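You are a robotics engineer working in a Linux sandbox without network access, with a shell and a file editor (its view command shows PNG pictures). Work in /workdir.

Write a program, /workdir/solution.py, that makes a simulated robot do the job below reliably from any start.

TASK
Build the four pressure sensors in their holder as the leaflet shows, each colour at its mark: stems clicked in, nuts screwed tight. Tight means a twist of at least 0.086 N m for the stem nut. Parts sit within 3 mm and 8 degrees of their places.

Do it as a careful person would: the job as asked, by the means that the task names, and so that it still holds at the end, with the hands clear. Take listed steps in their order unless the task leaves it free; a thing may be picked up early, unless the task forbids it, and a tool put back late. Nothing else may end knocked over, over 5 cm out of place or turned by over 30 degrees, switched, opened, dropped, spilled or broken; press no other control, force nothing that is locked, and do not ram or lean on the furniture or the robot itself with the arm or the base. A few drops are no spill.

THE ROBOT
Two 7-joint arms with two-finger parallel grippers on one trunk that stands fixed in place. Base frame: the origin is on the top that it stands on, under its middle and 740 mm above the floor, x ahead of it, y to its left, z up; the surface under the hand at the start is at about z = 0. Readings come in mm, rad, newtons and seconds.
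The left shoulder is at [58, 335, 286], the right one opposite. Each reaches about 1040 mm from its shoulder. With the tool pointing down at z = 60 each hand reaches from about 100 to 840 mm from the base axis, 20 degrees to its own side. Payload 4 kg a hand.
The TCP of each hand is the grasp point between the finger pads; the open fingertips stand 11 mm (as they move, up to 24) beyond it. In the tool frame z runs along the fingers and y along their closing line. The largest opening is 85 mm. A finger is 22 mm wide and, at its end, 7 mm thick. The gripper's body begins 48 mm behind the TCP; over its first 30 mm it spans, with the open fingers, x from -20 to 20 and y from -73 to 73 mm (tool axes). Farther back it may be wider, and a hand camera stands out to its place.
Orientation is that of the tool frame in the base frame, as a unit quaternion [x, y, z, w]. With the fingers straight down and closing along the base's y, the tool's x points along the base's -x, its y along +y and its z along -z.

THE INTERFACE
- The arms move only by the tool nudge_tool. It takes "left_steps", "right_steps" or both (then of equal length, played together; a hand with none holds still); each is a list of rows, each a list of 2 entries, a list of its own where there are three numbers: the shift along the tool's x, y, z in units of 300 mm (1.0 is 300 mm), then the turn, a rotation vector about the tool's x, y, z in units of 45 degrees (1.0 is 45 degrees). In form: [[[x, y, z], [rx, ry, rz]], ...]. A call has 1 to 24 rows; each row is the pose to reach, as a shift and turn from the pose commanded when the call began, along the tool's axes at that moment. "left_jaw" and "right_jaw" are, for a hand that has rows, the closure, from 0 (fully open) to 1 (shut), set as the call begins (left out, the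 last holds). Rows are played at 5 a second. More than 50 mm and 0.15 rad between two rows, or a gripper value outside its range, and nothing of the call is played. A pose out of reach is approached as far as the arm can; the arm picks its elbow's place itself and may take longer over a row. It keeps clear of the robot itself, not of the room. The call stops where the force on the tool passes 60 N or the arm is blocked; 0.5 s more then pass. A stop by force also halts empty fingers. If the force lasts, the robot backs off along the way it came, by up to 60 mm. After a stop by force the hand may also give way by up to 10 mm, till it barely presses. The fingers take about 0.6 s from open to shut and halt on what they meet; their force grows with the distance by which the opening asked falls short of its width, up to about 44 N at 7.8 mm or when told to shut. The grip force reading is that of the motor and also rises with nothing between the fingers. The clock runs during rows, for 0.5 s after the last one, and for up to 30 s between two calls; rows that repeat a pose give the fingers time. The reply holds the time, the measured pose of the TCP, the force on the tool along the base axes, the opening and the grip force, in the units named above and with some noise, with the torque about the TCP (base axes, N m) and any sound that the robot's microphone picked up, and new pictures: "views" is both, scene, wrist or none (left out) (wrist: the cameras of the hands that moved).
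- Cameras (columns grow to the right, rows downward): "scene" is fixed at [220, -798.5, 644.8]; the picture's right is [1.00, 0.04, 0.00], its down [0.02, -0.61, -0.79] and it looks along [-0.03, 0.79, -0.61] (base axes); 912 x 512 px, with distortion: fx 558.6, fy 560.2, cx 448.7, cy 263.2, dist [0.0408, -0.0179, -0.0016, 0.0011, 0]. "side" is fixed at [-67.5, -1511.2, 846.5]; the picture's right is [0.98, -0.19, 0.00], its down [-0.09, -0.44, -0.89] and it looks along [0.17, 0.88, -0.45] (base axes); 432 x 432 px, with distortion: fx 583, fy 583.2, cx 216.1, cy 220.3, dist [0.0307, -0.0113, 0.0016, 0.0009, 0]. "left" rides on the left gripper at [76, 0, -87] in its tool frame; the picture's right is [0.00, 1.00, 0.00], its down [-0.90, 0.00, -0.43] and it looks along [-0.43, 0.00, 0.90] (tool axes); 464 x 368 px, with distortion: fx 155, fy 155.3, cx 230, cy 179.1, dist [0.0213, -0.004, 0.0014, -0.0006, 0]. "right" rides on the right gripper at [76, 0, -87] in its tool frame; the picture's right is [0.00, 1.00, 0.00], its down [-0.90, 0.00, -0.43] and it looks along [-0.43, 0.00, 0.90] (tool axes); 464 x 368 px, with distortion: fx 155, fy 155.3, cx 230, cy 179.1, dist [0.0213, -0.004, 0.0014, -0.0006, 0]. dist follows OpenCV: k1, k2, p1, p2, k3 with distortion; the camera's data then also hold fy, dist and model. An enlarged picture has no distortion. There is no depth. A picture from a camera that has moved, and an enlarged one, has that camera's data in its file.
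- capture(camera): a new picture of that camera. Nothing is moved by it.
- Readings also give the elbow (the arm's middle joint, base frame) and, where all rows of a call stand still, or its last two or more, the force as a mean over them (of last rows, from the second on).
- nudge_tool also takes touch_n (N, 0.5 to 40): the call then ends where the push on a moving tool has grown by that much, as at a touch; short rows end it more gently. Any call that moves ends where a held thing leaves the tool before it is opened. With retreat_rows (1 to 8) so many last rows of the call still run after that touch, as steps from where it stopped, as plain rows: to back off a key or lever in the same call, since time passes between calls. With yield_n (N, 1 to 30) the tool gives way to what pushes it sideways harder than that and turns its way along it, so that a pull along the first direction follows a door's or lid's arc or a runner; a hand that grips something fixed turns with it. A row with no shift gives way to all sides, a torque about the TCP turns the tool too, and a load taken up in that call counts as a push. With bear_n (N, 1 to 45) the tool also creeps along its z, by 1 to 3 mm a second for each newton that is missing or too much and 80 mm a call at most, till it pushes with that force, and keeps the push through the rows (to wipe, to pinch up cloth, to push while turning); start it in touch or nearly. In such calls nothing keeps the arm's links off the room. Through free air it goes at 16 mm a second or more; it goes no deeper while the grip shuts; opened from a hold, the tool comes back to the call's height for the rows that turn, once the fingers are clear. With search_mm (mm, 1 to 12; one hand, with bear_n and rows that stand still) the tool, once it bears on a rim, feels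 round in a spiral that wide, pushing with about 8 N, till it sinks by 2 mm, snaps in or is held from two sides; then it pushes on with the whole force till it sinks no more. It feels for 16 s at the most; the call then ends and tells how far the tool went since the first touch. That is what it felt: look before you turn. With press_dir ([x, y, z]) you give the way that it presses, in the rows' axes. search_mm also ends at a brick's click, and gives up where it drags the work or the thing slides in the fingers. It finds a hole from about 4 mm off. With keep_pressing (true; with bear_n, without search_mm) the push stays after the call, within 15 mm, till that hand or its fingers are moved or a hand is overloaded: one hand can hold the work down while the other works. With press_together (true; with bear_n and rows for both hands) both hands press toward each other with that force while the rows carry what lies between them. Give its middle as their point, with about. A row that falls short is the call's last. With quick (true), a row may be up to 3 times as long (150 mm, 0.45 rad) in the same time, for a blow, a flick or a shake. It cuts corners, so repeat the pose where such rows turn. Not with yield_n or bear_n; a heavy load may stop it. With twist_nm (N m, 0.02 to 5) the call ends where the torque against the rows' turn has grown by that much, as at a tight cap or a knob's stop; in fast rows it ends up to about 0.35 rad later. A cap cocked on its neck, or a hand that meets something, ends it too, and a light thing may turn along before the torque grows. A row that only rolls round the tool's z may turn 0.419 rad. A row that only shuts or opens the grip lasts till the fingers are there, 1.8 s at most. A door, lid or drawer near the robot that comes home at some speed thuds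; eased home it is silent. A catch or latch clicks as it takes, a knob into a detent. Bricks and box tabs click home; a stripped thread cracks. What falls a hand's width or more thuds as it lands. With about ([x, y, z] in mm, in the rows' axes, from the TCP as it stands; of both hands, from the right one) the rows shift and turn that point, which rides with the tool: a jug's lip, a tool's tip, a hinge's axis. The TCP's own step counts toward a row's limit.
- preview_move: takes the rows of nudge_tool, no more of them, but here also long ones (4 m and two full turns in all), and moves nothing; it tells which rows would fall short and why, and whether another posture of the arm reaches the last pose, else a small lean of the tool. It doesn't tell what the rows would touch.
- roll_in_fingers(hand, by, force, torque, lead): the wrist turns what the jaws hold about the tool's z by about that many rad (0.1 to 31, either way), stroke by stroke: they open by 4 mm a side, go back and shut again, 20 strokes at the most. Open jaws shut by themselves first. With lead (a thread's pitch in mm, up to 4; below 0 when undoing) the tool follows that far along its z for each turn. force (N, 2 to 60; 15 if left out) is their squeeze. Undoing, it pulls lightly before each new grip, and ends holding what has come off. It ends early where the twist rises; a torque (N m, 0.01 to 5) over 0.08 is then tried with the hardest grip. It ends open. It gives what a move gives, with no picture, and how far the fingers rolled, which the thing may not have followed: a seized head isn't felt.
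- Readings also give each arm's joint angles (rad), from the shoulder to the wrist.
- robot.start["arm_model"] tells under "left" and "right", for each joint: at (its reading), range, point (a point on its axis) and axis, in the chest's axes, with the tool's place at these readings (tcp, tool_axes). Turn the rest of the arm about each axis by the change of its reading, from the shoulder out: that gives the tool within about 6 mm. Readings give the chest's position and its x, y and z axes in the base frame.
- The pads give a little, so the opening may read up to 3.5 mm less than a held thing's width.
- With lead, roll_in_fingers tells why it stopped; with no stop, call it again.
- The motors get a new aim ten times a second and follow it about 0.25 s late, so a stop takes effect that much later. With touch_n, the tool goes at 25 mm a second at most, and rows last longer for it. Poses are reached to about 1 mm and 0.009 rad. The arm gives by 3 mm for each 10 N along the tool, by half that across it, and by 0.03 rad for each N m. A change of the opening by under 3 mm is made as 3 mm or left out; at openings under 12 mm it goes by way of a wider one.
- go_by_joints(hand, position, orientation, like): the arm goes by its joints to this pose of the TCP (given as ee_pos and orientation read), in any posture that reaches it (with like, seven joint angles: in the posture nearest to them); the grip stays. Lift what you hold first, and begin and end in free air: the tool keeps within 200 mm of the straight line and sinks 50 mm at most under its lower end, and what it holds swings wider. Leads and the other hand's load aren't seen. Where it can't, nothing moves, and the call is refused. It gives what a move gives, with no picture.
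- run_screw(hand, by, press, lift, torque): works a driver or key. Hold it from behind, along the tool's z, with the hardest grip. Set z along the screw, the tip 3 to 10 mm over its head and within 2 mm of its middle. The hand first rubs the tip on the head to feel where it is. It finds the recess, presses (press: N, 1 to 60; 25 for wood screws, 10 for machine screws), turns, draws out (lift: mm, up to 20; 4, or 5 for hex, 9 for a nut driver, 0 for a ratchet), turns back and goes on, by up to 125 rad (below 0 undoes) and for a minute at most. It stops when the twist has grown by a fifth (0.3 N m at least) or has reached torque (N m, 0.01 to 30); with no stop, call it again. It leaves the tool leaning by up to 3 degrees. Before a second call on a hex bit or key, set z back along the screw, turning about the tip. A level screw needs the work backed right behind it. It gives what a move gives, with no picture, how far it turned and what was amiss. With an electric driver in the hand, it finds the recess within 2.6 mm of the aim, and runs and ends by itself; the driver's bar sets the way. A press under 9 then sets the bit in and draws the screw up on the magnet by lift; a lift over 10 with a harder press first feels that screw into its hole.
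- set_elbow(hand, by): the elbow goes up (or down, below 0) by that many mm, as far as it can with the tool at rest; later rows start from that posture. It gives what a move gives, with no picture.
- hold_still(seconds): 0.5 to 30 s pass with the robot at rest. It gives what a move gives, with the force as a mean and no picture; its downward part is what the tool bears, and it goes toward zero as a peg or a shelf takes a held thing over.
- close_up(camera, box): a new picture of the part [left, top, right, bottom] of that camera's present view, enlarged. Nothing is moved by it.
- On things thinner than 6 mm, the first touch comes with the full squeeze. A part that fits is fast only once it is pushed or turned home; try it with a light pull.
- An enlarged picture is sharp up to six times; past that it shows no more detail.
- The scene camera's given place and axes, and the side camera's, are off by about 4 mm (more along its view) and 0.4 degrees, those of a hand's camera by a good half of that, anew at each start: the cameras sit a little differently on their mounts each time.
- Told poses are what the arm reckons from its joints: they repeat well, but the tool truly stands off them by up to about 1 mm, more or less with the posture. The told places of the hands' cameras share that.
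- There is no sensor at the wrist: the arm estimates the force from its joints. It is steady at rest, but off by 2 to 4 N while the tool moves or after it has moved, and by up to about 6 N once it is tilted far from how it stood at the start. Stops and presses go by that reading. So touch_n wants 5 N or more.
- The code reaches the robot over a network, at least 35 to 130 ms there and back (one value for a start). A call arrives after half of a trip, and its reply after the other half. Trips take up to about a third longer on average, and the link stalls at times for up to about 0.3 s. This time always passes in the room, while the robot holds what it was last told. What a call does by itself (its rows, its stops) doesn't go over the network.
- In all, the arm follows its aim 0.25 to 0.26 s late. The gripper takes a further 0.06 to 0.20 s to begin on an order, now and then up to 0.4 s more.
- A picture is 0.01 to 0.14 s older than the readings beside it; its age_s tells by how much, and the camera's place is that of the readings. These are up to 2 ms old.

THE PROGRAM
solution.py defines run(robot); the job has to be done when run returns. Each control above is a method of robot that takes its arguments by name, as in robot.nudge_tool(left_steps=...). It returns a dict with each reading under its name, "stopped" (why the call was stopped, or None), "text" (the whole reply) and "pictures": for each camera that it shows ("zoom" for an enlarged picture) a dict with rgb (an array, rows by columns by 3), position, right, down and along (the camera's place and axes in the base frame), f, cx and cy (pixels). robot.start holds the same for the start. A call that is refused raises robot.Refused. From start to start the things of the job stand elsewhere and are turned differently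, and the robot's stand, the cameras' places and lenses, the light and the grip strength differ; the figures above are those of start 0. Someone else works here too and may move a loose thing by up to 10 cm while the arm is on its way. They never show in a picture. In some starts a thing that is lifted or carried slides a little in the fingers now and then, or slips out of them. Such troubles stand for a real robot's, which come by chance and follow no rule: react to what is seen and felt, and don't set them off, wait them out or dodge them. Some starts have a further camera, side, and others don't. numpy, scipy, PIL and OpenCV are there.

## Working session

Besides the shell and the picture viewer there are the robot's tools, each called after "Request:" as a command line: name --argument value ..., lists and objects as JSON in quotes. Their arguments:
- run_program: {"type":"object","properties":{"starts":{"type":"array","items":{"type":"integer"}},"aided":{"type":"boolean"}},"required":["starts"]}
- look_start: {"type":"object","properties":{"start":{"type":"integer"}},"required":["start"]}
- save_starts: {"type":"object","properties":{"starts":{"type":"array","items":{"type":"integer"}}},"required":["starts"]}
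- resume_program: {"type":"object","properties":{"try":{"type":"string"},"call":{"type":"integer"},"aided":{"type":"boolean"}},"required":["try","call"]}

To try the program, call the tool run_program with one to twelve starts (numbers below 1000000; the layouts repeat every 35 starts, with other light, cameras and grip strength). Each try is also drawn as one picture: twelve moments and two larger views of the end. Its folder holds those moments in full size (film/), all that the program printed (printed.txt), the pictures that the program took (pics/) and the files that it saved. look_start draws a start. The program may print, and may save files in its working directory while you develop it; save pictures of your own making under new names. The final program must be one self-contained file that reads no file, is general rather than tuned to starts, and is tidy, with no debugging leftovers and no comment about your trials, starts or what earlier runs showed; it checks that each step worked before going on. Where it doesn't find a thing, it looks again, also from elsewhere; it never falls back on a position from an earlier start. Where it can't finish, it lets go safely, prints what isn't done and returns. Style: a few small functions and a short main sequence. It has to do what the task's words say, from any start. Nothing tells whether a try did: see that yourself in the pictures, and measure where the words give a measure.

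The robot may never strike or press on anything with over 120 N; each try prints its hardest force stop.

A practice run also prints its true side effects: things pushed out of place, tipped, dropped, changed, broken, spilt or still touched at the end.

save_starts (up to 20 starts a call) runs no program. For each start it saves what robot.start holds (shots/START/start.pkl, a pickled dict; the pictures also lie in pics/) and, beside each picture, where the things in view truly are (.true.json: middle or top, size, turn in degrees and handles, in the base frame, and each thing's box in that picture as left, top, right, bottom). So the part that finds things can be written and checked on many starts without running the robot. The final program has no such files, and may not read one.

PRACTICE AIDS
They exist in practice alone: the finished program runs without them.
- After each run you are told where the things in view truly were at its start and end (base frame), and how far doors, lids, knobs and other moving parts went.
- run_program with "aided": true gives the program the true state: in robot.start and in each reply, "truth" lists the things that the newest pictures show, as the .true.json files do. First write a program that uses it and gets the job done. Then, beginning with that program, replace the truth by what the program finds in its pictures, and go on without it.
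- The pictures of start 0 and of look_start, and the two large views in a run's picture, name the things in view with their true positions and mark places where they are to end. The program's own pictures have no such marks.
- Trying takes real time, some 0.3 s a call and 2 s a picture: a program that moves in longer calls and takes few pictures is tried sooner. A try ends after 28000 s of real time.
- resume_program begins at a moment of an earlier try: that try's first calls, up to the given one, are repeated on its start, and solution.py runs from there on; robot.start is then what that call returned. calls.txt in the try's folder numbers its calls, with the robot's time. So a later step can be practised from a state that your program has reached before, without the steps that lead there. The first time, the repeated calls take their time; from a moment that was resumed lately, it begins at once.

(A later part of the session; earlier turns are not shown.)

```bash
cd /workdir && ls && wc -l src/* && cat src/a_geom.py src/b_shapes.py
```

```text
ba.py
colstat.py
data.py
dev
devlib.py
ed.py
ev
exp.py
fake.py
held.sh
insp.py
lg
lib.py
meas.py
mk
montage.py
mos.py
old
padfit.py
pics
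plotlay.py
rl.py
runs
see.py
shots
showlog.py
solution.py
src
start0
t_all.py
t_fix.py
t_plan.py
tab.py
tb
tip.py
tmp
  147 src/a_geom.py
  227 src/b_shapes.py
  162 src/c_vision.py
  195 src/d_scene.py
  266 src/e_robot.py
  423 src/f_job.py
 1420 total
"""Builds four pressure sensors in their holder: sensors, stems, grommets, nuts. Lengths in mm, angles in rad."""
from contextlib import suppress
from dataclasses import dataclass, replace
from functools import lru_cache
from itertools import cycle, islice, pairwise, permutations, product

import cv2
import numpy as np
from numpy.linalg import inv, norm
from scipy.spatial import ConvexHull
from scipy.spatial.transform import Rotation as Rot

X, Y, UP = np.eye(3)
DEG = np.pi / 180


# ---------------------------------------------------------------- geometry

def unit(v):
    v = np.asarray(v, float)
    return v / np.maximum(norm(v, axis=-1, keepdims=True), 1e-9)


def wrap(angle, period=2 * np.pi):
    return (angle + period / 2) % period - period / 2


def turn(axis, angle):
    """Rotation matrix about a unit axis; a stack of them for an array of angles."""
    k = np.cross(np.eye(3), axis)
    angle = np.asarray(angle, float)[..., None, None]
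    return np.eye(3) + np.sin(angle) * k + (1 - np.cos(angle)) * (k @ k)


def frame(rotation=np.eye(3), origin=(0, 0, 0)):
    rotation, origin = np.asarray(rotation, float), np.asarray(origin, float)
    out = np.zeros(np.broadcast_shapes(rotation.shape[:-2], origin.shape[:-1]) + (4, 4))
    out[..., :3, :3], out[..., :3, 3], out[..., 3, 3] = rotation, origin, 1
    return out


def carried(pose, points):
    """Points given in a frame (or a stack of frames), in the frame's parent."""
    return points @ np.swapaxes(pose[..., :3, :3], -1, -2) + pose[..., None, :3, 3]


def local(pose, points):
    return (points - pose[:3, 3]) @ pose[:3, :3]


def shifted(pose, shift):
    return frame(origin=shift) @ pose


def grid(*axes):
    return np.stack(np.meshgrid(*axes, indexing="ij"), -1).reshape(-1, len(axes)).astype(float)


def span(low, high, step):
    return np.linspace(low, high, int(np.ceil(abs(high - low) / step - 1e-6)) + 1)


def raised(pose, height):
    return shifted(pose, height * UP)


def spins(count):
    return frame(turn(UP, np.arange(count) * 2 * np.pi / count))


def angle_between(first, second):
    return np.arccos(np.clip((np.sum(first[..., :3, :3] * second[..., :3, :3], (-1, -2)) - 1) / 2, -1, 1))


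def gap_between(first, second):
    return norm(first[..., :3, 3] - second[..., :3, 3], axis=-1)


def strides(first, second, stride):
    """How many rows it takes to get from one pose to another."""
    return np.maximum(gap_between(first, second) / stride, angle_between(first, second) / 0.13)


def between(first, last, shares):
    shares, swing = np.asarray(shares)[..., None], Rot.from_matrix(first[:3, :3].T @ last[:3, :3]).as_rotvec()
    return frame(first[:3, :3] @ Rot.from_rotvec(shares * swing).as_matrix(), first[:3, 3] + shares * (last - first)[:3, 3])


def line(first, last, stride=25):
    """The rows of a straight move."""
    return between(first, last, np.linspace(0, 1, int(strides(first, last, stride)) + 2)[1:])


def cheapest(costs, penalty):
    """The least total of cost and penalty, and its index; penalties are worked out only as far as needed."""
    totals, known = np.array(costs, float), set()
    while np.isfinite(totals).any():
        index = np.unravel_index(totals.argmin(), totals.shape)
        if index in known:
            return totals[index], index
        known.add(index)
        totals[index] += penalty(*index)
    return np.inf, (None,) * totals.ndim


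class Linkage:
    """An arm with its elbow on top. A posture holds its heading, shoulder, elbow and three wrist angles."""

    COMFORT = np.array([[-1.8, 0.38, 0.6, -1.7, 0.4, -2.5], [1.8, 1.5, 2.35, 1.7, 1.7, 2.5]])
    LEEWAY = np.array([[0.8, 0.22, 0.3, 0.8, 0.28, 0.4], [0.8, 0.5, 0.13, 0.8, 0.25, 0.4]])

    def __init__(self, model, chest):
        joints = carried(chest, np.array([*model["point"][1::2], model["tcp"]]))
        self.shoulder, (self.upper, self.fore, self.hand) = joints[0], norm(np.diff(joints, axis=0), axis=1)
        self.roll_sign = -np.sign(model["axis"][0][2])

    def wrists(self, poses):
        return poses[..., :3, 3] - self.hand * poses[..., :3, 2]

    def postures(self, poses):
        x, y, z = np.moveaxis(self.wrists(poses) - self.shoulder, -1, 0)
        cosine = (x * x + y * y + z * z - self.upper ** 2 - self.fore ** 2) / (2 * self.upper * self.fore)
        heading, bend = np.arctan2(y, x), np.arccos(np.clip(cosine, -1, 1))
        lean = np.arctan2(np.hypot(x, y), z) - np.arctan2(self.fore * np.sin(bend), self.upper + self.fore * np.cos(bend))
        hand = turn(Y, -lean - bend) @ turn(UP, -heading) @ poses[..., :3, :3] @ turn(UP, np.pi)
        return np.stack([heading, lean, bend, np.arctan2(hand[..., 1, 2], hand[..., 0, 2]),
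                         np.arccos(np.clip(hand[..., 2, 2], -1, 1)), np.arctan2(hand[..., 2, 1], -hand[..., 2, 0])], -1)

    def forward(self, postures):
        """The elbows' places and the tool's poses."""
        heading, lean, bend, twist, flex, roll = np.moveaxis(postures, -1, 0)
        upper = turn(UP, heading) @ turn(Y, lean)
        fore = upper @ turn(Y, bend)
        hand = fore @ turn(UP, twist) @ turn(Y, flex) @ turn(UP, roll + np.pi)
        elbows = self.shoulder + self.upper * upper[..., 2]
        return elbows, frame(hand, elbows + self.fore * fore[..., 2] + self.hand * hand[..., 2])

    def strain(self, postures):
        """0 for a comfortable posture, 1 close to a joint's limit."""
        return np.maximum((self.COMFORT[0] - postures) / self.LEEWAY[0],
                          (postures - self.COMFORT[1]) / self.LEEWAY[1]).max(-1).clip(0)

    def spine(self, poses):
        """Points along the forearm and the outer half of the upper arm."""
        elbows, shares = self.forward(self.postures(poses))[0], np.linspace(0, 1, 6)[:, None, None]
        return np.vstack([elbows + shares * (self.wrists(poses) - elbows),
                          elbows + shares * (self.shoulder - elbows) / 2]).reshape(-1, 3)


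# ---------------------------------------------------------------- shapes

class Solid:
    """A convex piece of a thing; look names what sets it off from its background in a picture."""

    def __init__(self, *loops, look=None):
        self.corners, self.look = np.vstack(loops), look
        self.planes = np.unique(ConvexHull(self.corners).equations.round(5), axis=0).astype(np.float32)

    def distance(self, points):
        return (self.planes[:, :3] @ points.T + self.planes[:, 3:]).max(0)

    def hides(self, eye, points, slack):
        """Which lines of sight enter the solid more than slack before their points."""
        rates = self.planes[:, :3] @ unit(points - eye).T + 1e-9
        crossings = -(self.planes[:, :3] @ eye + self.planes[:, 3])[:, None] / rates
        enter, leave = np.where(rates < 0, crossings, 0).max(0), np.where(rates > 0, crossings, np.inf).min(0)
        return enter < np.minimum(leave, norm(points - eye, axis=1) - slack)

    def rim(self, eye):
        """The corners on the contour, anticlockwise as the eye sees them."""
        rays = self.corners - eye
        ahead = unit(rays.mean(0))
        aside = unit(np.cross(ahead, rays[0] + 0.1))
        flat = rays @ np.stack([aside, np.cross(aside, ahead)], 1) / (rays @ ahead)[:, None]
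        return self.corners[cv2.convexHull(np.float32(1000 * flat), returnPoints=False)[:, 0]]


def ring(radius, z, sides=18, x=0, y=0):
    angles = np.arange(sides) * 2 * np.pi / sides
    return np.stack([x + radius * np.cos(angles), y + radius * np.sin(angles), np.full(sides, z)], 1)


def oblong(length, width, z, x=0, y=0):
    return np.array([[x + a * length / 2, y + b * width / 2, z] for a, b in ((1, 1), (-1, 1), (-1, -1), (1, -1))])


def block(length, width, low, high, x=0, y=0, look=None):
    return Solid(oblong(length, width, low, x, y), oblong(length, width, high, x, y), look=look)


def lathed(*profile, sides=18, look=None):
    return Solid(*[ring(radius, z, sides) for radius, z in profile], look=look)


@dataclass(eq=False)
class Shape:
    name: str
    solids: list
    prints: tuple = ()      # flat figures on it, each with its look
    grain: float = 2.0      # spacing of the points that trace its outline
    sides: int = 1          # in how many turns about its z it looks the same
    rests: tuple = ()       # ways to lie on a level support, the most useful first
    perches: tuple = ()     # unsteady ways in which it may come to stand
    holds: tuple = ()       # closing direction, middle, width, drawback and play across the pads of each way to grip it
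    seat: float = 0.0       # height of its foot when built in
    mouth: float = 0.0      # height of its foot where it begins to go in
    berth: float = 0.0      # room that the arms leave round it

    def __post_init__(self):
        self.corners = np.vstack([solid.corners for solid in self.solids])
        self.middle = (self.corners.min(0) + self.corners.max(0)) / 2
        self.radius = norm(self.corners - self.middle, axis=1).max()
        self.height = self.corners[:, 2].max()


@dataclass(eq=False)
class Thing:
    shape: Shape
    pose: np.ndarray = None
    colour: str = "dark"
    lifted = False

    @property
    def look(self):
        """Once it has been lifted, a metal part may lie on a paler thing of its own colour."""
        return f"deep {self.colour}" if self.lifted and self.shape in (STEM, NUT) else self.colour

    @property
    def middle(self):
        return carried(self.pose, self.shape.middle)[0]

    @property
    def corners(self):
        return carried(self.pose, self.shape.corners)

    def at(self, pose):
        return replace(self, pose=pose)

    def distance(self, points):
        inside = np.float32(local(self.pose, points))
        return np.min([solid.distance(inside) for solid in self.shape.solids], 0)


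@dataclass(eq=False)
class Part(Thing):
    name: str = ""
    base: Thing = None          # what it is built on
    seat: np.ndarray = None     # its place on the base
    after: Thing = None         # the part that has to be in before it
    placed: bool = False
    clicked: bool = False
    done: bool = False
    attempts: int = 0

    @property
    def goal(self):
        return self.base.pose @ self.seat


def hidden(eye, points, things):
    """Which of the points the things hide from the eye."""
    covered, rays = np.zeros(len(points), bool), unit(points - eye)
    for thing in things:
        offset = thing.middle - eye
        if thing.shape is not TABLE and (offset @ offset - (rays @ offset) ** 2 < thing.shape.radius ** 2).any():
            own_eye, own_points = local(thing.pose, eye), local(thing.pose, points)
            for solid in thing.shape.solids:
                covered |= solid.hides(own_eye, own_points, 1.5)
    return covered


def resting(middle, height, axis=X, degrees=0):
    """A pose with the point at that height of the shape's axis above the origin."""
    return frame(turn(axis, degrees * DEG), height * UP) @ frame(origin=-middle * UP)


COLOURS = ("red", "yellow", "green", "blue")
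POCKETS = (-105, -35, 35, 105)
MARK_ROW = -49
BAR_HOLES = (-75, -25, 25, 75)
ROUND = 24
HEXAGON = 7.4 / np.cos(30 * DEG)
SLOPE = turn(X, 63 * DEG)

SENSOR = Shape(
    "sensor",
    [Solid(oblong(50, 20, 0), oblong(50, 20, 17), *[oblong(a, b, z) for a, b in ((56, 20), (50, 26)) for z in (3, 14)],
           look="own")],
    prints=[(oblong(9.2, 18.4, 17, x), "plain") for x in (-18, 18)] + [(ring(4.8, 17), "dark")],
    grain=4, sides=2, seat=8, mouth=15,
    rests=[resting(8.5, 8.5), resting(8.5, 13, X, 90), resting(8.5, 8.5, X, 180), resting(8.5, 28, Y, 90)],
    holds=[(Y, (x, 0, z), 26, abs(x) / 20, 8) for x in (-14, 0, 14) for z in (6, 12)]
    + [(X, (0, 0, z), 56, 0.7, 8) for z in (6, 12)] + [(UP, (0, y, 8.5), 17, 1, 8) for y in (-4, 4)])
FACE = replace(SENSOR, solids=[Solid(SENSOR.corners)])       # only its labels and its hole
STEM = Shape(
    "stem",
    [lathed((3, 0), (4.45, 1.5), (4.45, 9), look="brass"), lathed((8, 9), (8, 12), look="own"),
     lathed((5, 12), (5, 39), (3.7, 41), look="own"), lathed((3.7, 41), (3.7, 54), look="own")],
    sides=ROUND, seat=16, mouth=25,
    rests=[resting(27, 6.4, Y, 96)], perches=[resting(27, 27), resting(27, 27, Y, 180)],
    holds=[(Y, (0, 0, z), width, drawback, 8)
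           for z, width, drawback in ((10.5, 16, 2), (25, 10, 0), (33, 10, 0), (38, 10, 1), (48, 7.4, 2))]
    + [(turn(Y, -6 * DEG) @ turn(X, skew * DEG) @ end, (0, 0, 27), width, 1.5 + abs(skew) / 10, 8 - abs(skew) / 5)
       for skew, width in ((0, 54.4), (11, 54.4), (-11, 54.4), (22, 53), (-22, 53)) for end in (UP, -UP)])
GROMMET = Shape(
    "grommet", [lathed((7.9, 0), (8.9, 1), (8.9, 8), (7.9, 9), look="dark")],
    prints=[(ring(5.7, 8.3), "dark"), (ring(5.7, 0.7)[::-1], "dark")],
    sides=ROUND, seat=28, mouth=70,
    rests=[resting(4.5, 4.5), resting(4.5, 8.9, X, 90)],
    holds=[(Y, (0, 0, 6), 17.8, 0, 6)])
BORE = replace(GROMMET, solids=[Solid(GROMMET.corners)])     # its sharp edge tells a grommet from a shadow
NUT = Shape(
    "nut", [lathed((9, 0), (9, 2), look="own"), lathed((HEXAGON, 2), (HEXAGON, 20), (7.6, 21), sides=6, look="own")],
    grain=1.5, sides=6, seat=37, mouth=70,
    rests=[resting(10.5, 10.5), resting(10.5, 8.3, X, 95), resting(10.5, 10.5, X, 180)],
    holds=[(Y, (0, 0, 12), 14.8, 0, 8), (Y, (0, 0, 17), 14.8, 0.5, 8), (X, (0, 0, 12), 2 * HEXAGON, 4, 6),
           (X, (0, 0, 5), 18, 8, 6)])
HOLDER = Shape(
    "holder",
    [block(340, 106, 0, 8, y=-9), block(280, 72, 8, 15)]
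    + [Solid(ring(5, 8, 6, x, y), ring(5, 11.5, 6, x, y)) for x in (-159, 159) for y in (34, -50)],
    prints=[(oblong(44, 20, 8.3, x, MARK_ROW), "vivid") for x in POCKETS], grain=4)
POCKET_RIMS = replace(HOLDER, prints=HOLDER.prints + [(oblong(27.2, 57, 15, x), "any") for x in POCKETS], grain=8)
MARK = Shape("mark", [block(44, 20, 0, 1)])
BAR = Shape("stem block", [block(200, 44, 0, 16, look="wood")],
            prints=[(ring(4.8, 16, x=x), "dark") for x in BAR_HOLES], grain=8, sides=2)
CARTON = Shape("carton", [block(150, 120, 0, 80, look="light")], grain=15, sides=2, berth=12)
LEAFLET = Shape("leaflet", [Solid(oblong(420, 193, 0, y=96.5), oblong(420, 297, 0, y=148.5) @ SLOPE.T)],
                prints=[(oblong(420, 297, 1, y=148.5) @ SLOPE.T, "light"), (oblong(135, 43, 1, 125, 66) @ SLOPE.T, "dark")],
                grain=25, berth=8)
TABLE = Shape("table", [block(4000, 4000, -50, 0)])
TRUNK = Shape("trunk", [lathed((51, 0), (51, 60)), block(180, 48, 76, 96, x=-20), Solid(ring(18, 96), ring(18, 950, x=-180))],
              berth=8)
COLUMN = Shape("column", [lathed((47, 0), (47, 335))], berth=8)
HAND = Shape("idle hand", [lathed((80, -360), (80, 25))], berth=25)
UPPER_ARM = Shape("idle arm", [lathed((55, 0), (55, 470))], berth=20)
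FIXTURES = [Thing(TABLE, frame()), Thing(TRUNK, frame())] + [Thing(COLUMN, frame(origin=(60, y, 0))) for y in (-330, 330)]


def fingertip(opening):
    """How far the fingertips stand beyond the TCP."""
    return np.sqrt(57.15 ** 2 - (opening / 2 - 6) ** 2) - 32.8


@lru_cache(None)
def gripper(opening):
    """The hand at that opening: the fingers as its camera sees them, and balls (centre, radius) that fill all of it."""
    half, tip = opening / 2, fingertip(opening)
    finger = [(11, half, half + 7, tip - 40, tip, 1), (9, half + 7, half + 14, tip - 40, tip - 7, 2),
              (11, half + 7, half + 20, tip - 40, tip - 20, 4), (20, half + 2, half + 28, tip - 62, tip - 33, 8),
              (20, half / 2 + 4, max(half + 32, 66), -90, tip - 58, 12)]
    boxes = [((-x, min(side * a, side * b), back), (x, max(side * a, side * b), front), radius)
             for x, a, b, back, front, radius in finger for side in (-1, 1)] + [((-30, -38, -90), (30, 38, -48), 14)]
    fingers = Shape("hand", [Solid(grid(*zip(low, high))) for low, high, _ in boxes])
    boxes += [((-60, -18, -116), (103, 18, -74), 12), ((-40, -40, -140), (40, 40, -76), 20),
              ((20, -47, -175), (85, 47, -135), 14), ((-46, -46, -350), (46, 46, -120), 46)]
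    balls = [grid(*[span(a + radius, b - radius, max(5, 1.3 * radius)) for a, b in zip(low, high)], [radius])
             for low, high, radius in boxes]
    return fingers, np.vstack(balls)


@lru_cache(None)
def grasps(shape, step):
    """The tool poses, in a part's frame, in which the pads can hold it, with the width and drawback of each."""
    found = []
    for (closing, middle, width, drawback, play), angle, aside, depth in product(
            shape.holds, np.arange(0, 360, step) * DEG, span(-1, 1, 0.5), (2.5, 4.5, 6.5)):
        ahead = turn(closing, angle) @ unit(np.cross(closing, np.eye(3)[abs(closing).argmin()]))
        tool = frame(np.stack([np.cross(closing, ahead), closing, ahead], 1), middle)
        tool = tool @ frame(origin=(aside * play, 0, depth - fingertip(width)))
        corners = (local(tool, shape.corners)[:, None] + grid([-1, 1], [0], [-1, 1])).reshape(-1, 3)
        if Thing(gripper(width)[0], frame()).distance(corners).min() > -0.3:
            found.append((tool, width, drawback + 0.8 * aside ** 2 + 3 / depth))
    return [np.array(column) for column in zip(*found)]
```

```bash
cd /workdir && cat src/c_vision.py
```

```text
# ---------------------------------------------------------------- pictures

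HUES = {"red": (-3, 22), "yellow": (-83, 14), "green": (-148, 22), "blue": (125, 32), "wood": (-55, 13),
        "brass": (-72, 22)}


class View:
    """An undistorted picture with its camera's pose; screens are the things known to stand in it."""

    def __init__(self, picture, correction=np.eye(4), screens=()):
        axes = Rot.from_matrix(np.stack([picture[name] for name in ("right", "down", "along")], 1)).as_matrix()
        self.pose = frame(axes, picture["position"]) @ correction
        self.f, self.centre = picture["f"], np.array([picture["cx"], picture["cy"]]) - 0.33
        self.rgb, self.screens, self.layers = np.float32(picture["rgb"]), list(screens), {}

    @property
    def eye(self):
        return self.pose[:3, 3]

    def pixels(self, points):
        inside = local(self.pose, points)
        return np.float32(inside[..., :2] * (self.f / np.maximum(inside[..., 2:], 1e-3)) + self.centre)

    def shows(self, points, margin=0):
        pixels = self.pixels(points)
        return ((pixels >= margin) & (pixels <= np.array(self.rgb.shape[1::-1]) - 1 - margin)).all(-1)

    def sample(self, image, points):
        """The image at a table of points; nan outside the picture."""
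        return cv2.remap(image, self.pixels(points), None, cv2.INTER_LINEAR, borderValue=(np.nan,) * 3)

    def layer(self, look):
        """How much each pixel has that look; a clear edge is a step of 1."""
        if not self.layers:
            smooth = cv2.GaussianBlur(self.rgb, (0, 0), 0.7)
            tints = (smooth[::4, ::4] + 1).reshape(-1, 3)
            tints /= tints.mean(1, keepdims=True)
            cast = np.median(tints[np.ptp(tints, axis=1) <= max(0.3, np.ptp(tints, axis=1).min())], 0)
            burnt = np.clip((smooth[..., 1:2] - 225) / 25, 0, 1)
            red, green, blue = cv2.split(np.log(smooth / (cast + burnt * (1 - cast)) + 8))
            strength, self.hue = cv2.cartToPolar(red - green, blue - green, angleInDegrees=True)
            light = 3 * np.log(cv2.transform(smooth, np.full((1, 3), 1 / 3)) + 8)
            self.layers = {"vivid": np.clip((strength - 0.15) / 0.3, 0, 1), "light": light, "dark": -light}
            self.layers["plain"] = 1 - self.layers["vivid"]
        if look not in self.layers:
            hue, width = HUES[look]
            self.layers[look] = self.layers["vivid"] * np.clip((width - abs(wrap(self.hue - hue, 360))) / 6 + 0.5, 0, 1)
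        return self.layers[look]

    def contrast(self, look, points, outward):
        """How much more of the look there is inside than outside; a deep colour also shows against a paler one."""
        if look == "any":
            return abs(self.contrast("light", points, outward))
        inside, outside = [self.sample(self.layer(look.split()[-1]), points + side * outward) for side in (-1, 1)]
        shade = self.contrast("dark", points, outward).clip(0) if "deep" in look else 0
        return np.clip(inside - outside + inside * outside * shade, -1, 1)

    def outline(self, thing, others=()):
        """A thing's edges, look by look: points on them, the outward directions there, and which are in sight."""
        eye, solids, edges = local(thing.pose, self.eye), thing.shape.solids, {}
        loops = [(solid.rim(eye), solid.look, solid) for solid in solids if solid.look]
        loops += [(loop, look, None) for loop, look in thing.shape.prints if np.linalg.det(eye - loop[:3]) > 0]
        for loop, look, owner in loops:
            sides = np.roll(loop, -1, 0) - loop
            lengths = np.r_[0, np.cumsum(norm(np.cross(sides, unit(eye - loop)), axis=1) + 1e-6)]
            places = np.interp(np.arange(0.5, lengths[-1] / thing.shape.grain) * thing.shape.grain, lengths,
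                               np.arange(len(lengths)))
            index = places.astype(int) % len(loop)
            points = loop[index] + (places % 1)[:, None] * sides[index]
            outward = unit(np.cross(sides[index], eye - points))
            bare = np.ones(len(points), bool)
            for solid in solids:
                if owner and solid.look and solid is not owner:
                    bare &= ~solid.hides(eye, points + 0.7 * outward, -np.inf)
            edges.setdefault(thing.look if look == "own" else look, []).append(np.hstack([points, outward])[bare])
        for look, found in edges.items():
            found = np.vstack(found)
            points, outward = carried(thing.pose, found[:, :3]), found[:, 3:] @ thing.pose[:3, :3].T
            seen = ~self.hidden(np.vstack([points + outward, points - outward]), others).reshape(2, -1).any(0)
            if len(points):
                yield look, points, outward, seen

    def hidden(self, points, others=()):
        return hidden(self.eye, points, [*self.screens, *others])

    def edge(self, look, points, outward, reach):
        """How far outward of each point the picture shows that edge, how clearly, and a pixel's size there."""
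        pixel = np.median(local(self.pose, points)[:, 2]) / self.f
        steps = np.linspace(-1, 1, 21) * max(reach, 2 * pixel)
        near = max(0.8 * pixel, steps[1] - steps[0]) * outward
        line = points + steps[:, None, None] * outward
        slope = norm(self.sample(self.rgb, line + near) - self.sample(self.rgb, line - near), axis=2)
        strength = np.nan_to_num(slope / (slope + 40) * np.clip(2 * self.contrast(look, line, 2.5 * near), 0, 1))
        peak = strength.max(0)
        weights = np.maximum(strength - 0.75 * peak, 0) + 1e-9
        return steps @ weights / weights.sum(0), np.clip(peak / 0.15 - 0.3, 0, 1), pixel


def search(views, thing, poses, shifts, probe, others=()):
    """Of the poses, each moved by each of the shifts, the one whose outline shows best, and its score (1 at most)."""
    best = -1.0, None
    for pose in poses:
        edges = [(view.contrast(look, points + shifts[:, None], probe * outward), seen)
                 for view in views for look, points, outward, seen in view.outline(thing.at(pose), others)]
        if edges:
            contrasts, seen = map(np.hstack, zip(*edges))
            pictured = np.isfinite(contrasts)
            count = 0.65 * pictured[:, seen].sum(1) + 0.35 * np.maximum(pictured.sum(1), len(seen) / len(views))
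            scores = np.nansum(contrasts[:, seen], 1) / count
            if scores.max() > best[0]:
                best = scores.max(), shifted(pose, shifts[scores.argmax()])
    return best


def likeness(views, thing, others=(), probe=1.2):
    return search(views, thing, [thing.pose], np.zeros((1, 3)), probe, others)[0]


def freedom(slide, swing, axes=np.eye(3)):
    """How far a thing may be off along (mm) and about (degrees) the given axes."""
    return np.kron(np.eye(2), axes) * np.r_[slide, np.multiply(swing, DEG)]


def fit(views, thing, spread, others=(), reaches=(3, 2, 1, 1)):
    """The thing, slid and turned until its outline lies on the edges in the pictures."""
    used = np.zeros(6)
    for reach in reaches:
        rows, middle = [np.zeros((0, 9))], thing.middle
        for view in views:
            for look, points, outward, seen in view.outline(thing, others):
                gaps, clear, pixel = view.edge(look, points, outward, reach)
                rates = np.hstack([outward, np.cross(points - middle, outward)]) @ spread
                rows.append(np.c_[rates, gaps, clear * seen, np.full(len(gaps), 0.15 + 0.5 * abs(pixel))])
        rows, step = np.vstack(rows), np.zeros(6)
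        rates, (gaps, clear, noise) = rows[:, :6], rows[:, 6:].T
        for tolerance in (1, 0.5, 0.25, 0.1):
            weights = clear / noise ** 2 / (1 + ((gaps - rates @ step) / (noise + tolerance * reach)) ** 2) ** 2
            step = np.linalg.solve((rates.T * weights) @ rates + np.eye(6), rates.T @ (weights * gaps) - used)
        used += step
        move = spread @ step
        thing = thing.at(frame(Rot.from_rotvec(move[3:]).as_matrix(), middle + move[:3]) @ shifted(thing.pose, -middle))
    return thing


def pad_faces(opening):
    """The light side faces of both fingers, which the hand's camera sees."""
    end = fingertip(opening) - 4.52
    faces = [oblong(34.07, 5.1, 11, 34.07 / 2 - end, side * (opening / 2 + 4.13)) @ turn(Y, 90 * DEG).T for side in (-1, 1)]
    return Shape("pads", [Solid(*faces, np.zeros((1, 3)))], prints=[(face, "light") for face in faces], grain=1.2)


def calibrate(views, tool, opening):
    """What has to be added to the told pose of a hand's camera for the fingers to show where they are."""
    pads = Thing(pad_faces(opening), tool)
    for view in views:
        view.screens.clear()
    for shifts in grid(*[span(-9, 9, 0.8)] * 3), grid([0], [0], span(-5, 5, 0.2)):
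        pose = search(views, pads, [pads.pose], shifts @ tool[:3, :3].T, 0.6)[1]
        pads = fit(views, pads.at(frame(tool[:3, :3], pose[:3, 3])), freedom([3] * 3, [0.3] * 3), reaches=(0.8, 0.5, 0.3))
    return inv(views[0].pose) @ tool @ inv(pads.pose) @ views[0].pose
```

```bash
cd /workdir && cat src/d_scene.py
```

```text
# ---------------------------------------------------------------- finding things

LEVEL = freedom([10, 10, 0], [0, 0, 10])
EVERYWHERE = ((-60, 1200), (-780, 780))


def patches(views, look, known, area=EVERYWHERE, height=8, step=3):
    """Connected groups of places at that height that have the look and are not covered by a known thing."""
    axes = [span(*limits, step) for limits in area]
    cells = grid(*axes, [height]).reshape(len(axes[0]), -1, 3)
    marked = np.zeros(cells.shape[:2], bool)
    for view in views:
        layer = view.layer(look)
        if look == "dark":
            width = int(30 * view.f / view.eye[2]) | 1
            layer = cv2.morphologyEx(layer, cv2.MORPH_TOPHAT, np.ones((width, width))) / 4
        found = view.sample(layer, cells) > 0.5
        rays = unit(cells[found] - view.eye)
        found[found] = (rays[:, 2] < height / 400 - 0.6) & ~view.hidden(cells[found] + 2 * (height - 8) * rays, known)
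        marked |= found
    for thing in known:
        marked[marked] = thing.distance(cells[marked]) > 4
    marked = cv2.morphologyEx(np.uint8(marked), cv2.MORPH_CLOSE, np.ones((3, 3)))
    count, labels = cv2.connectedComponents(marked)
    stout = cv2.erode(marked, np.ones((2, 2))) > 0
    return [cells[labels == label] for label in np.unique(labels[stout])]


def best_views(views, points):
    """The views that show any of the points from the camera place that looks on them most steeply."""
    points = np.reshape(points, (-1, 3))
    showing = [view for view in views if view.shows(points).any()]

    def merit(view):
        alike = [other for other in showing if norm(other.eye - view.eye) < 85]
        shown = np.any([other.shows(points, 12) for other in alike], 0) & ~view.hidden(points)
        return unit(view.eye - points.mean(0))[2] + shown.mean(), alike

    return max(map(merit, showing), key=lambda pair: pair[0], default=(0, []))[1]


def support(things, places):
    """The height of the holder, block or sensor that is well under each place."""
    heights = np.arange(0.5, 26)
    columns = (places[:, None] * [1, 1, 0] + grid([-3, 3], [-3, 3], heights)).reshape(-1, 3)
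    filled = np.zeros(len(columns), bool)
    for thing in things:
        if thing.shape in (HOLDER, BAR, SENSOR):
            filled |= thing.distance(columns) < 0
    return (filled.reshape(len(places), 4, -1) * (heights + 0.5)).max(2).min(1)


def turnings(shape, rest, step):
    period = 2 * np.pi / (shape.sides if abs(rest[2, 2]) > 0.99 else 1)
    return frame(turn(UP, span(0, period, step)[:-1])) @ rest


def sockets(things):
    """The poses in which a stem can stand."""
    holes = {BAR: [(x, 0, 7) for x in BAR_HOLES], SENSOR: [(0, 0, 8)]}
    return [thing.pose @ frame(origin=hole) for thing in things for hole in holes.get(thing.shape, [])]


def match_patch(views, part, rest, cells, others):
    """The score and pose of the part, resting in that way, that best explains a patch."""
    size = np.ptp(carried(rest, part.shape.corners)[:, :2], axis=0).max()
    views, place = best_views(views, cells), cells.mean(0) * [1, 1, 0]
    near = [other for other in others if other.distance(place[None])[0] < 60 + other.shape.height]
    matches = [search(views, part, [pose], grid(*[span(-6, 6, 2)] * 2, [0]), 3, near) for pose in sockets(near)
               if part.shape is STEM and norm(pose[:2, 3] - place[:2]) < 35]
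    if views and norm(np.ptp(cells, axis=0)) > 0.45 * size:
        rays, middle = views[0].eye - cells, carried(rest, part.shape.middle)
        for floor in np.unique(support(near, cells)):
            spots = cells + rays * (floor + middle - cells)[:, 2:] / rays[:, 2:] - middle
            spots = spots[support(near, spots) == floor]
            if len(spots):
                place = spots[norm(spots - spots.mean(0), axis=1).argmin()]
                poses = shifted(turnings(part.shape, rest, 9 / size), place)
                matches.append(search(views, part, poses, spots - place, 3, near))
    score, pose = best_of(matches, 0.3)
    if pose is None:
        return 0.0, None
    pose = search(views, part, [pose], grid(*[span(-4, 4, 1)] * 2, [0]), 1.5, near)[1]
    part = fit(views, part.at(pose), LEVEL, near, reaches=(2.5, 1.5))
    if part.shape is GROMMET:
        score = likeness(views, Thing(BORE, part.pose), near, 0.6)
    return (score + likeness(views, part, near, 1.5)) / 2 - 0.1 * (rest is not part.shape.rests[0]), part.pose


def best_of(matches, least=0.0):
    return max([(least, None), *matches], key=lambda match: match[0])


def track(views, thing, others, reach=5):
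    """Corrects the pose of a thing that stands about where it was thought to; gives how well it shows there."""
    score, pose = search(views, thing, [thing.pose], grid(*[span(-reach, reach, 0.5)] * 2, [0]), 0.8, others)
    if score > 0.25:
        thing.pose = fit(views, thing.at(pose), freedom([3, 3, 0], [0, 0, 50 / thing.shape.radius]), others, (2, 1, 1)).pose
    return score


def lean(views, part, others):
    """A part seen from two places: level on its support, unless it is seen to lean on something."""
    level = fit(views, part, LEVEL, others)
    if all(other.distance(level.corners).min() > 3 for other in others if other.shape is not TABLE):
        return level
    spread = freedom([5] * 3, [10, 10, 10 * (part.shape.sides < ROUND)], level.pose[:3, :3])
    free = fit(views, level, spread, others, (4, 3, 2, 1, 1))
    gain = likeness(views, free, others, 0.7) - likeness(views, level, others, 0.7)
    return free if gain > 0.1 and norm(free.corners[:, 2] - level.corners[:, 2], np.inf) > 6 else level


def facing(views, sensor):
    """How squarely the views look on a sensor's face; below 0 if they look on its back."""
    return np.mean([unit(local(sensor.pose, view.eye))[2] for view in views])


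def labelled(views, sensor, others):
    return likeness(views, Thing(FACE, sensor.pose), others, 0.7) > 0.25


def settle(views, part, others):
    """The exact pose of a part, with a sensor's face or a nut's flange at the right end."""
    part = lean(views, part, others)
    axis = part.pose[:3, 0] if abs(part.pose[2, 2]) > 0.7 else unit(UP - part.pose[2, 2] * part.pose[:3, 2] * (part.shape is SENSOR))
    ways = [part, part.at(frame(turn(axis, np.pi), part.middle) @ shifted(part.pose, -part.middle))]
    if part.shape is SENSOR:
        back, front = sorted(ways, key=lambda way: facing(views, way))
        part = front if labelled(views, front, others) else back
    elif part.shape is NUT:
        part = max([lean(views, way, others) for way in ways], key=lambda way: likeness(views, way, others, 0.6))
    return part.pose


def find_part(views, part, others, decoys=(), area=EVERYWHERE):
    """The score and pose of the best match of a part within an area.

    Matches at the decoys count less, and so do those on things that look like it, where only a mishap takes it."""
    alike = [other for other in others if other.shape.berth
             or (other.shape not in (TABLE, HOLDER, MARK) if part.shape is GROMMET else other.colour == part.colour)]
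    steep, matches = [other for other in alike if other.shape not in (MARK, SENSOR, BAR)], []
    for known, perches, doubt in [(alike, (), 0), (steep, part.shape.perches, 0.18)][:1 + part.attempts]:
        groups = [cells for cells in patches(views, part.colour, known, area) if len(cells) < 900]
        for rest in *part.shape.rests, *perches:
            if best_of(matches)[0] < 0.7:
                matches += [(score - doubt - 0.15 * sum(gap_between(pose, decoy) < 25 for decoy in decoys), pose)
                            for score, pose in (match_patch(views, part, rest, cells, others) for cells in groups) if score]
    return best_of(matches)


def find_holder(views):
    """The holder, by its row of four marks."""
    marks = [cells.mean(0) for colour in COLOURS for cells in patches(views, colour, []) if 30 < len(cells) < 400]
    matches = []
    for first, last in permutations(marks, 2):
        place, yaw = (first + last) / 2, np.arctan2(*(last - first)[1::-1])
        if abs(norm(last - first) - np.ptp(POCKETS)) < 25 and min(norm(mark - place) for mark in marks) < 45:
            poses = frame(turn(UP, yaw + span(-6, 6, 1.5) * DEG), place) @ frame(origin=[0, -MARK_ROW, -8])
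            shifts = grid(*[span(-14, 14, 2)] * 2, [0])
            matches.append(search(best_views(views, [first, place, last]), Thing(POCKET_RIMS), poses, shifts, 2))
    pose = best_of(matches, 0.4)[1]
    return None if pose is None else fit(best_views(views, pose[:3, 3]), Thing(HOLDER, pose), LEVEL).pose


def find_marks(views, holder):
    """The colours of the holder's marks, in the order of its pockets."""
    def amount(colour, x):
        spots = carried(holder.pose, grid([x - 16, x + 16], span(-6, 6, 3) + MARK_ROW, [8.3]))
        return sum(np.nansum(view.sample(view.layer(colour), spots[None])) for view in views)

    amounts = {(colour, x): amount(colour, x) for colour in COLOURS for x in POCKETS}
    return max(permutations(COLOURS), key=lambda colours: sum(map(amounts.get, zip(colours, POCKETS))))


def find_leaflet(views, holder):
    """The leaflet, which stands behind the holder and faces it."""
    leaflet = Thing(LEAFLET)
    poses = holder.pose @ frame(turn(UP, span(-40, 40, 3) * DEG), [0, 170, 0])
    shifts = grid(span(-360, 360, 10), span(-160, 160, 10), [0]) @ holder.pose[:3, :3].T
    return fit(views, leaflet.at(search(views, leaflet, poses, shifts, 9)[1]), 3 * LEVEL, reaches=(10, 6, 4)).pose


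def find_wooden(views, shape, known):
    """The stem block or the carton, if it shows."""
    matches, step = [], shape.grain / 2
    for cells in patches(views, "wood", known, height=shape.height, step=step):
        place, showing = cells.mean(0) * [1, 1, 0], [view for view in views if view.shows(cells).any()]
        if len(cells) * step ** 2 > 3000:
            poses, shifts = shifted(turnings(shape, frame(), 2 * step / shape.radius), place), cells * [1, 1, 0] - place
            matches.append(search(showing, Thing(shape), poses, shifts, step, known))
    pose = best_of(matches, 0.42)[1]
    return None if pose is None else fit(best_views(views, carried(pose, shape.corners)), Thing(shape, pose), LEVEL,
                                         known, reaches=(2 * step, step, step / 2)).pose
```

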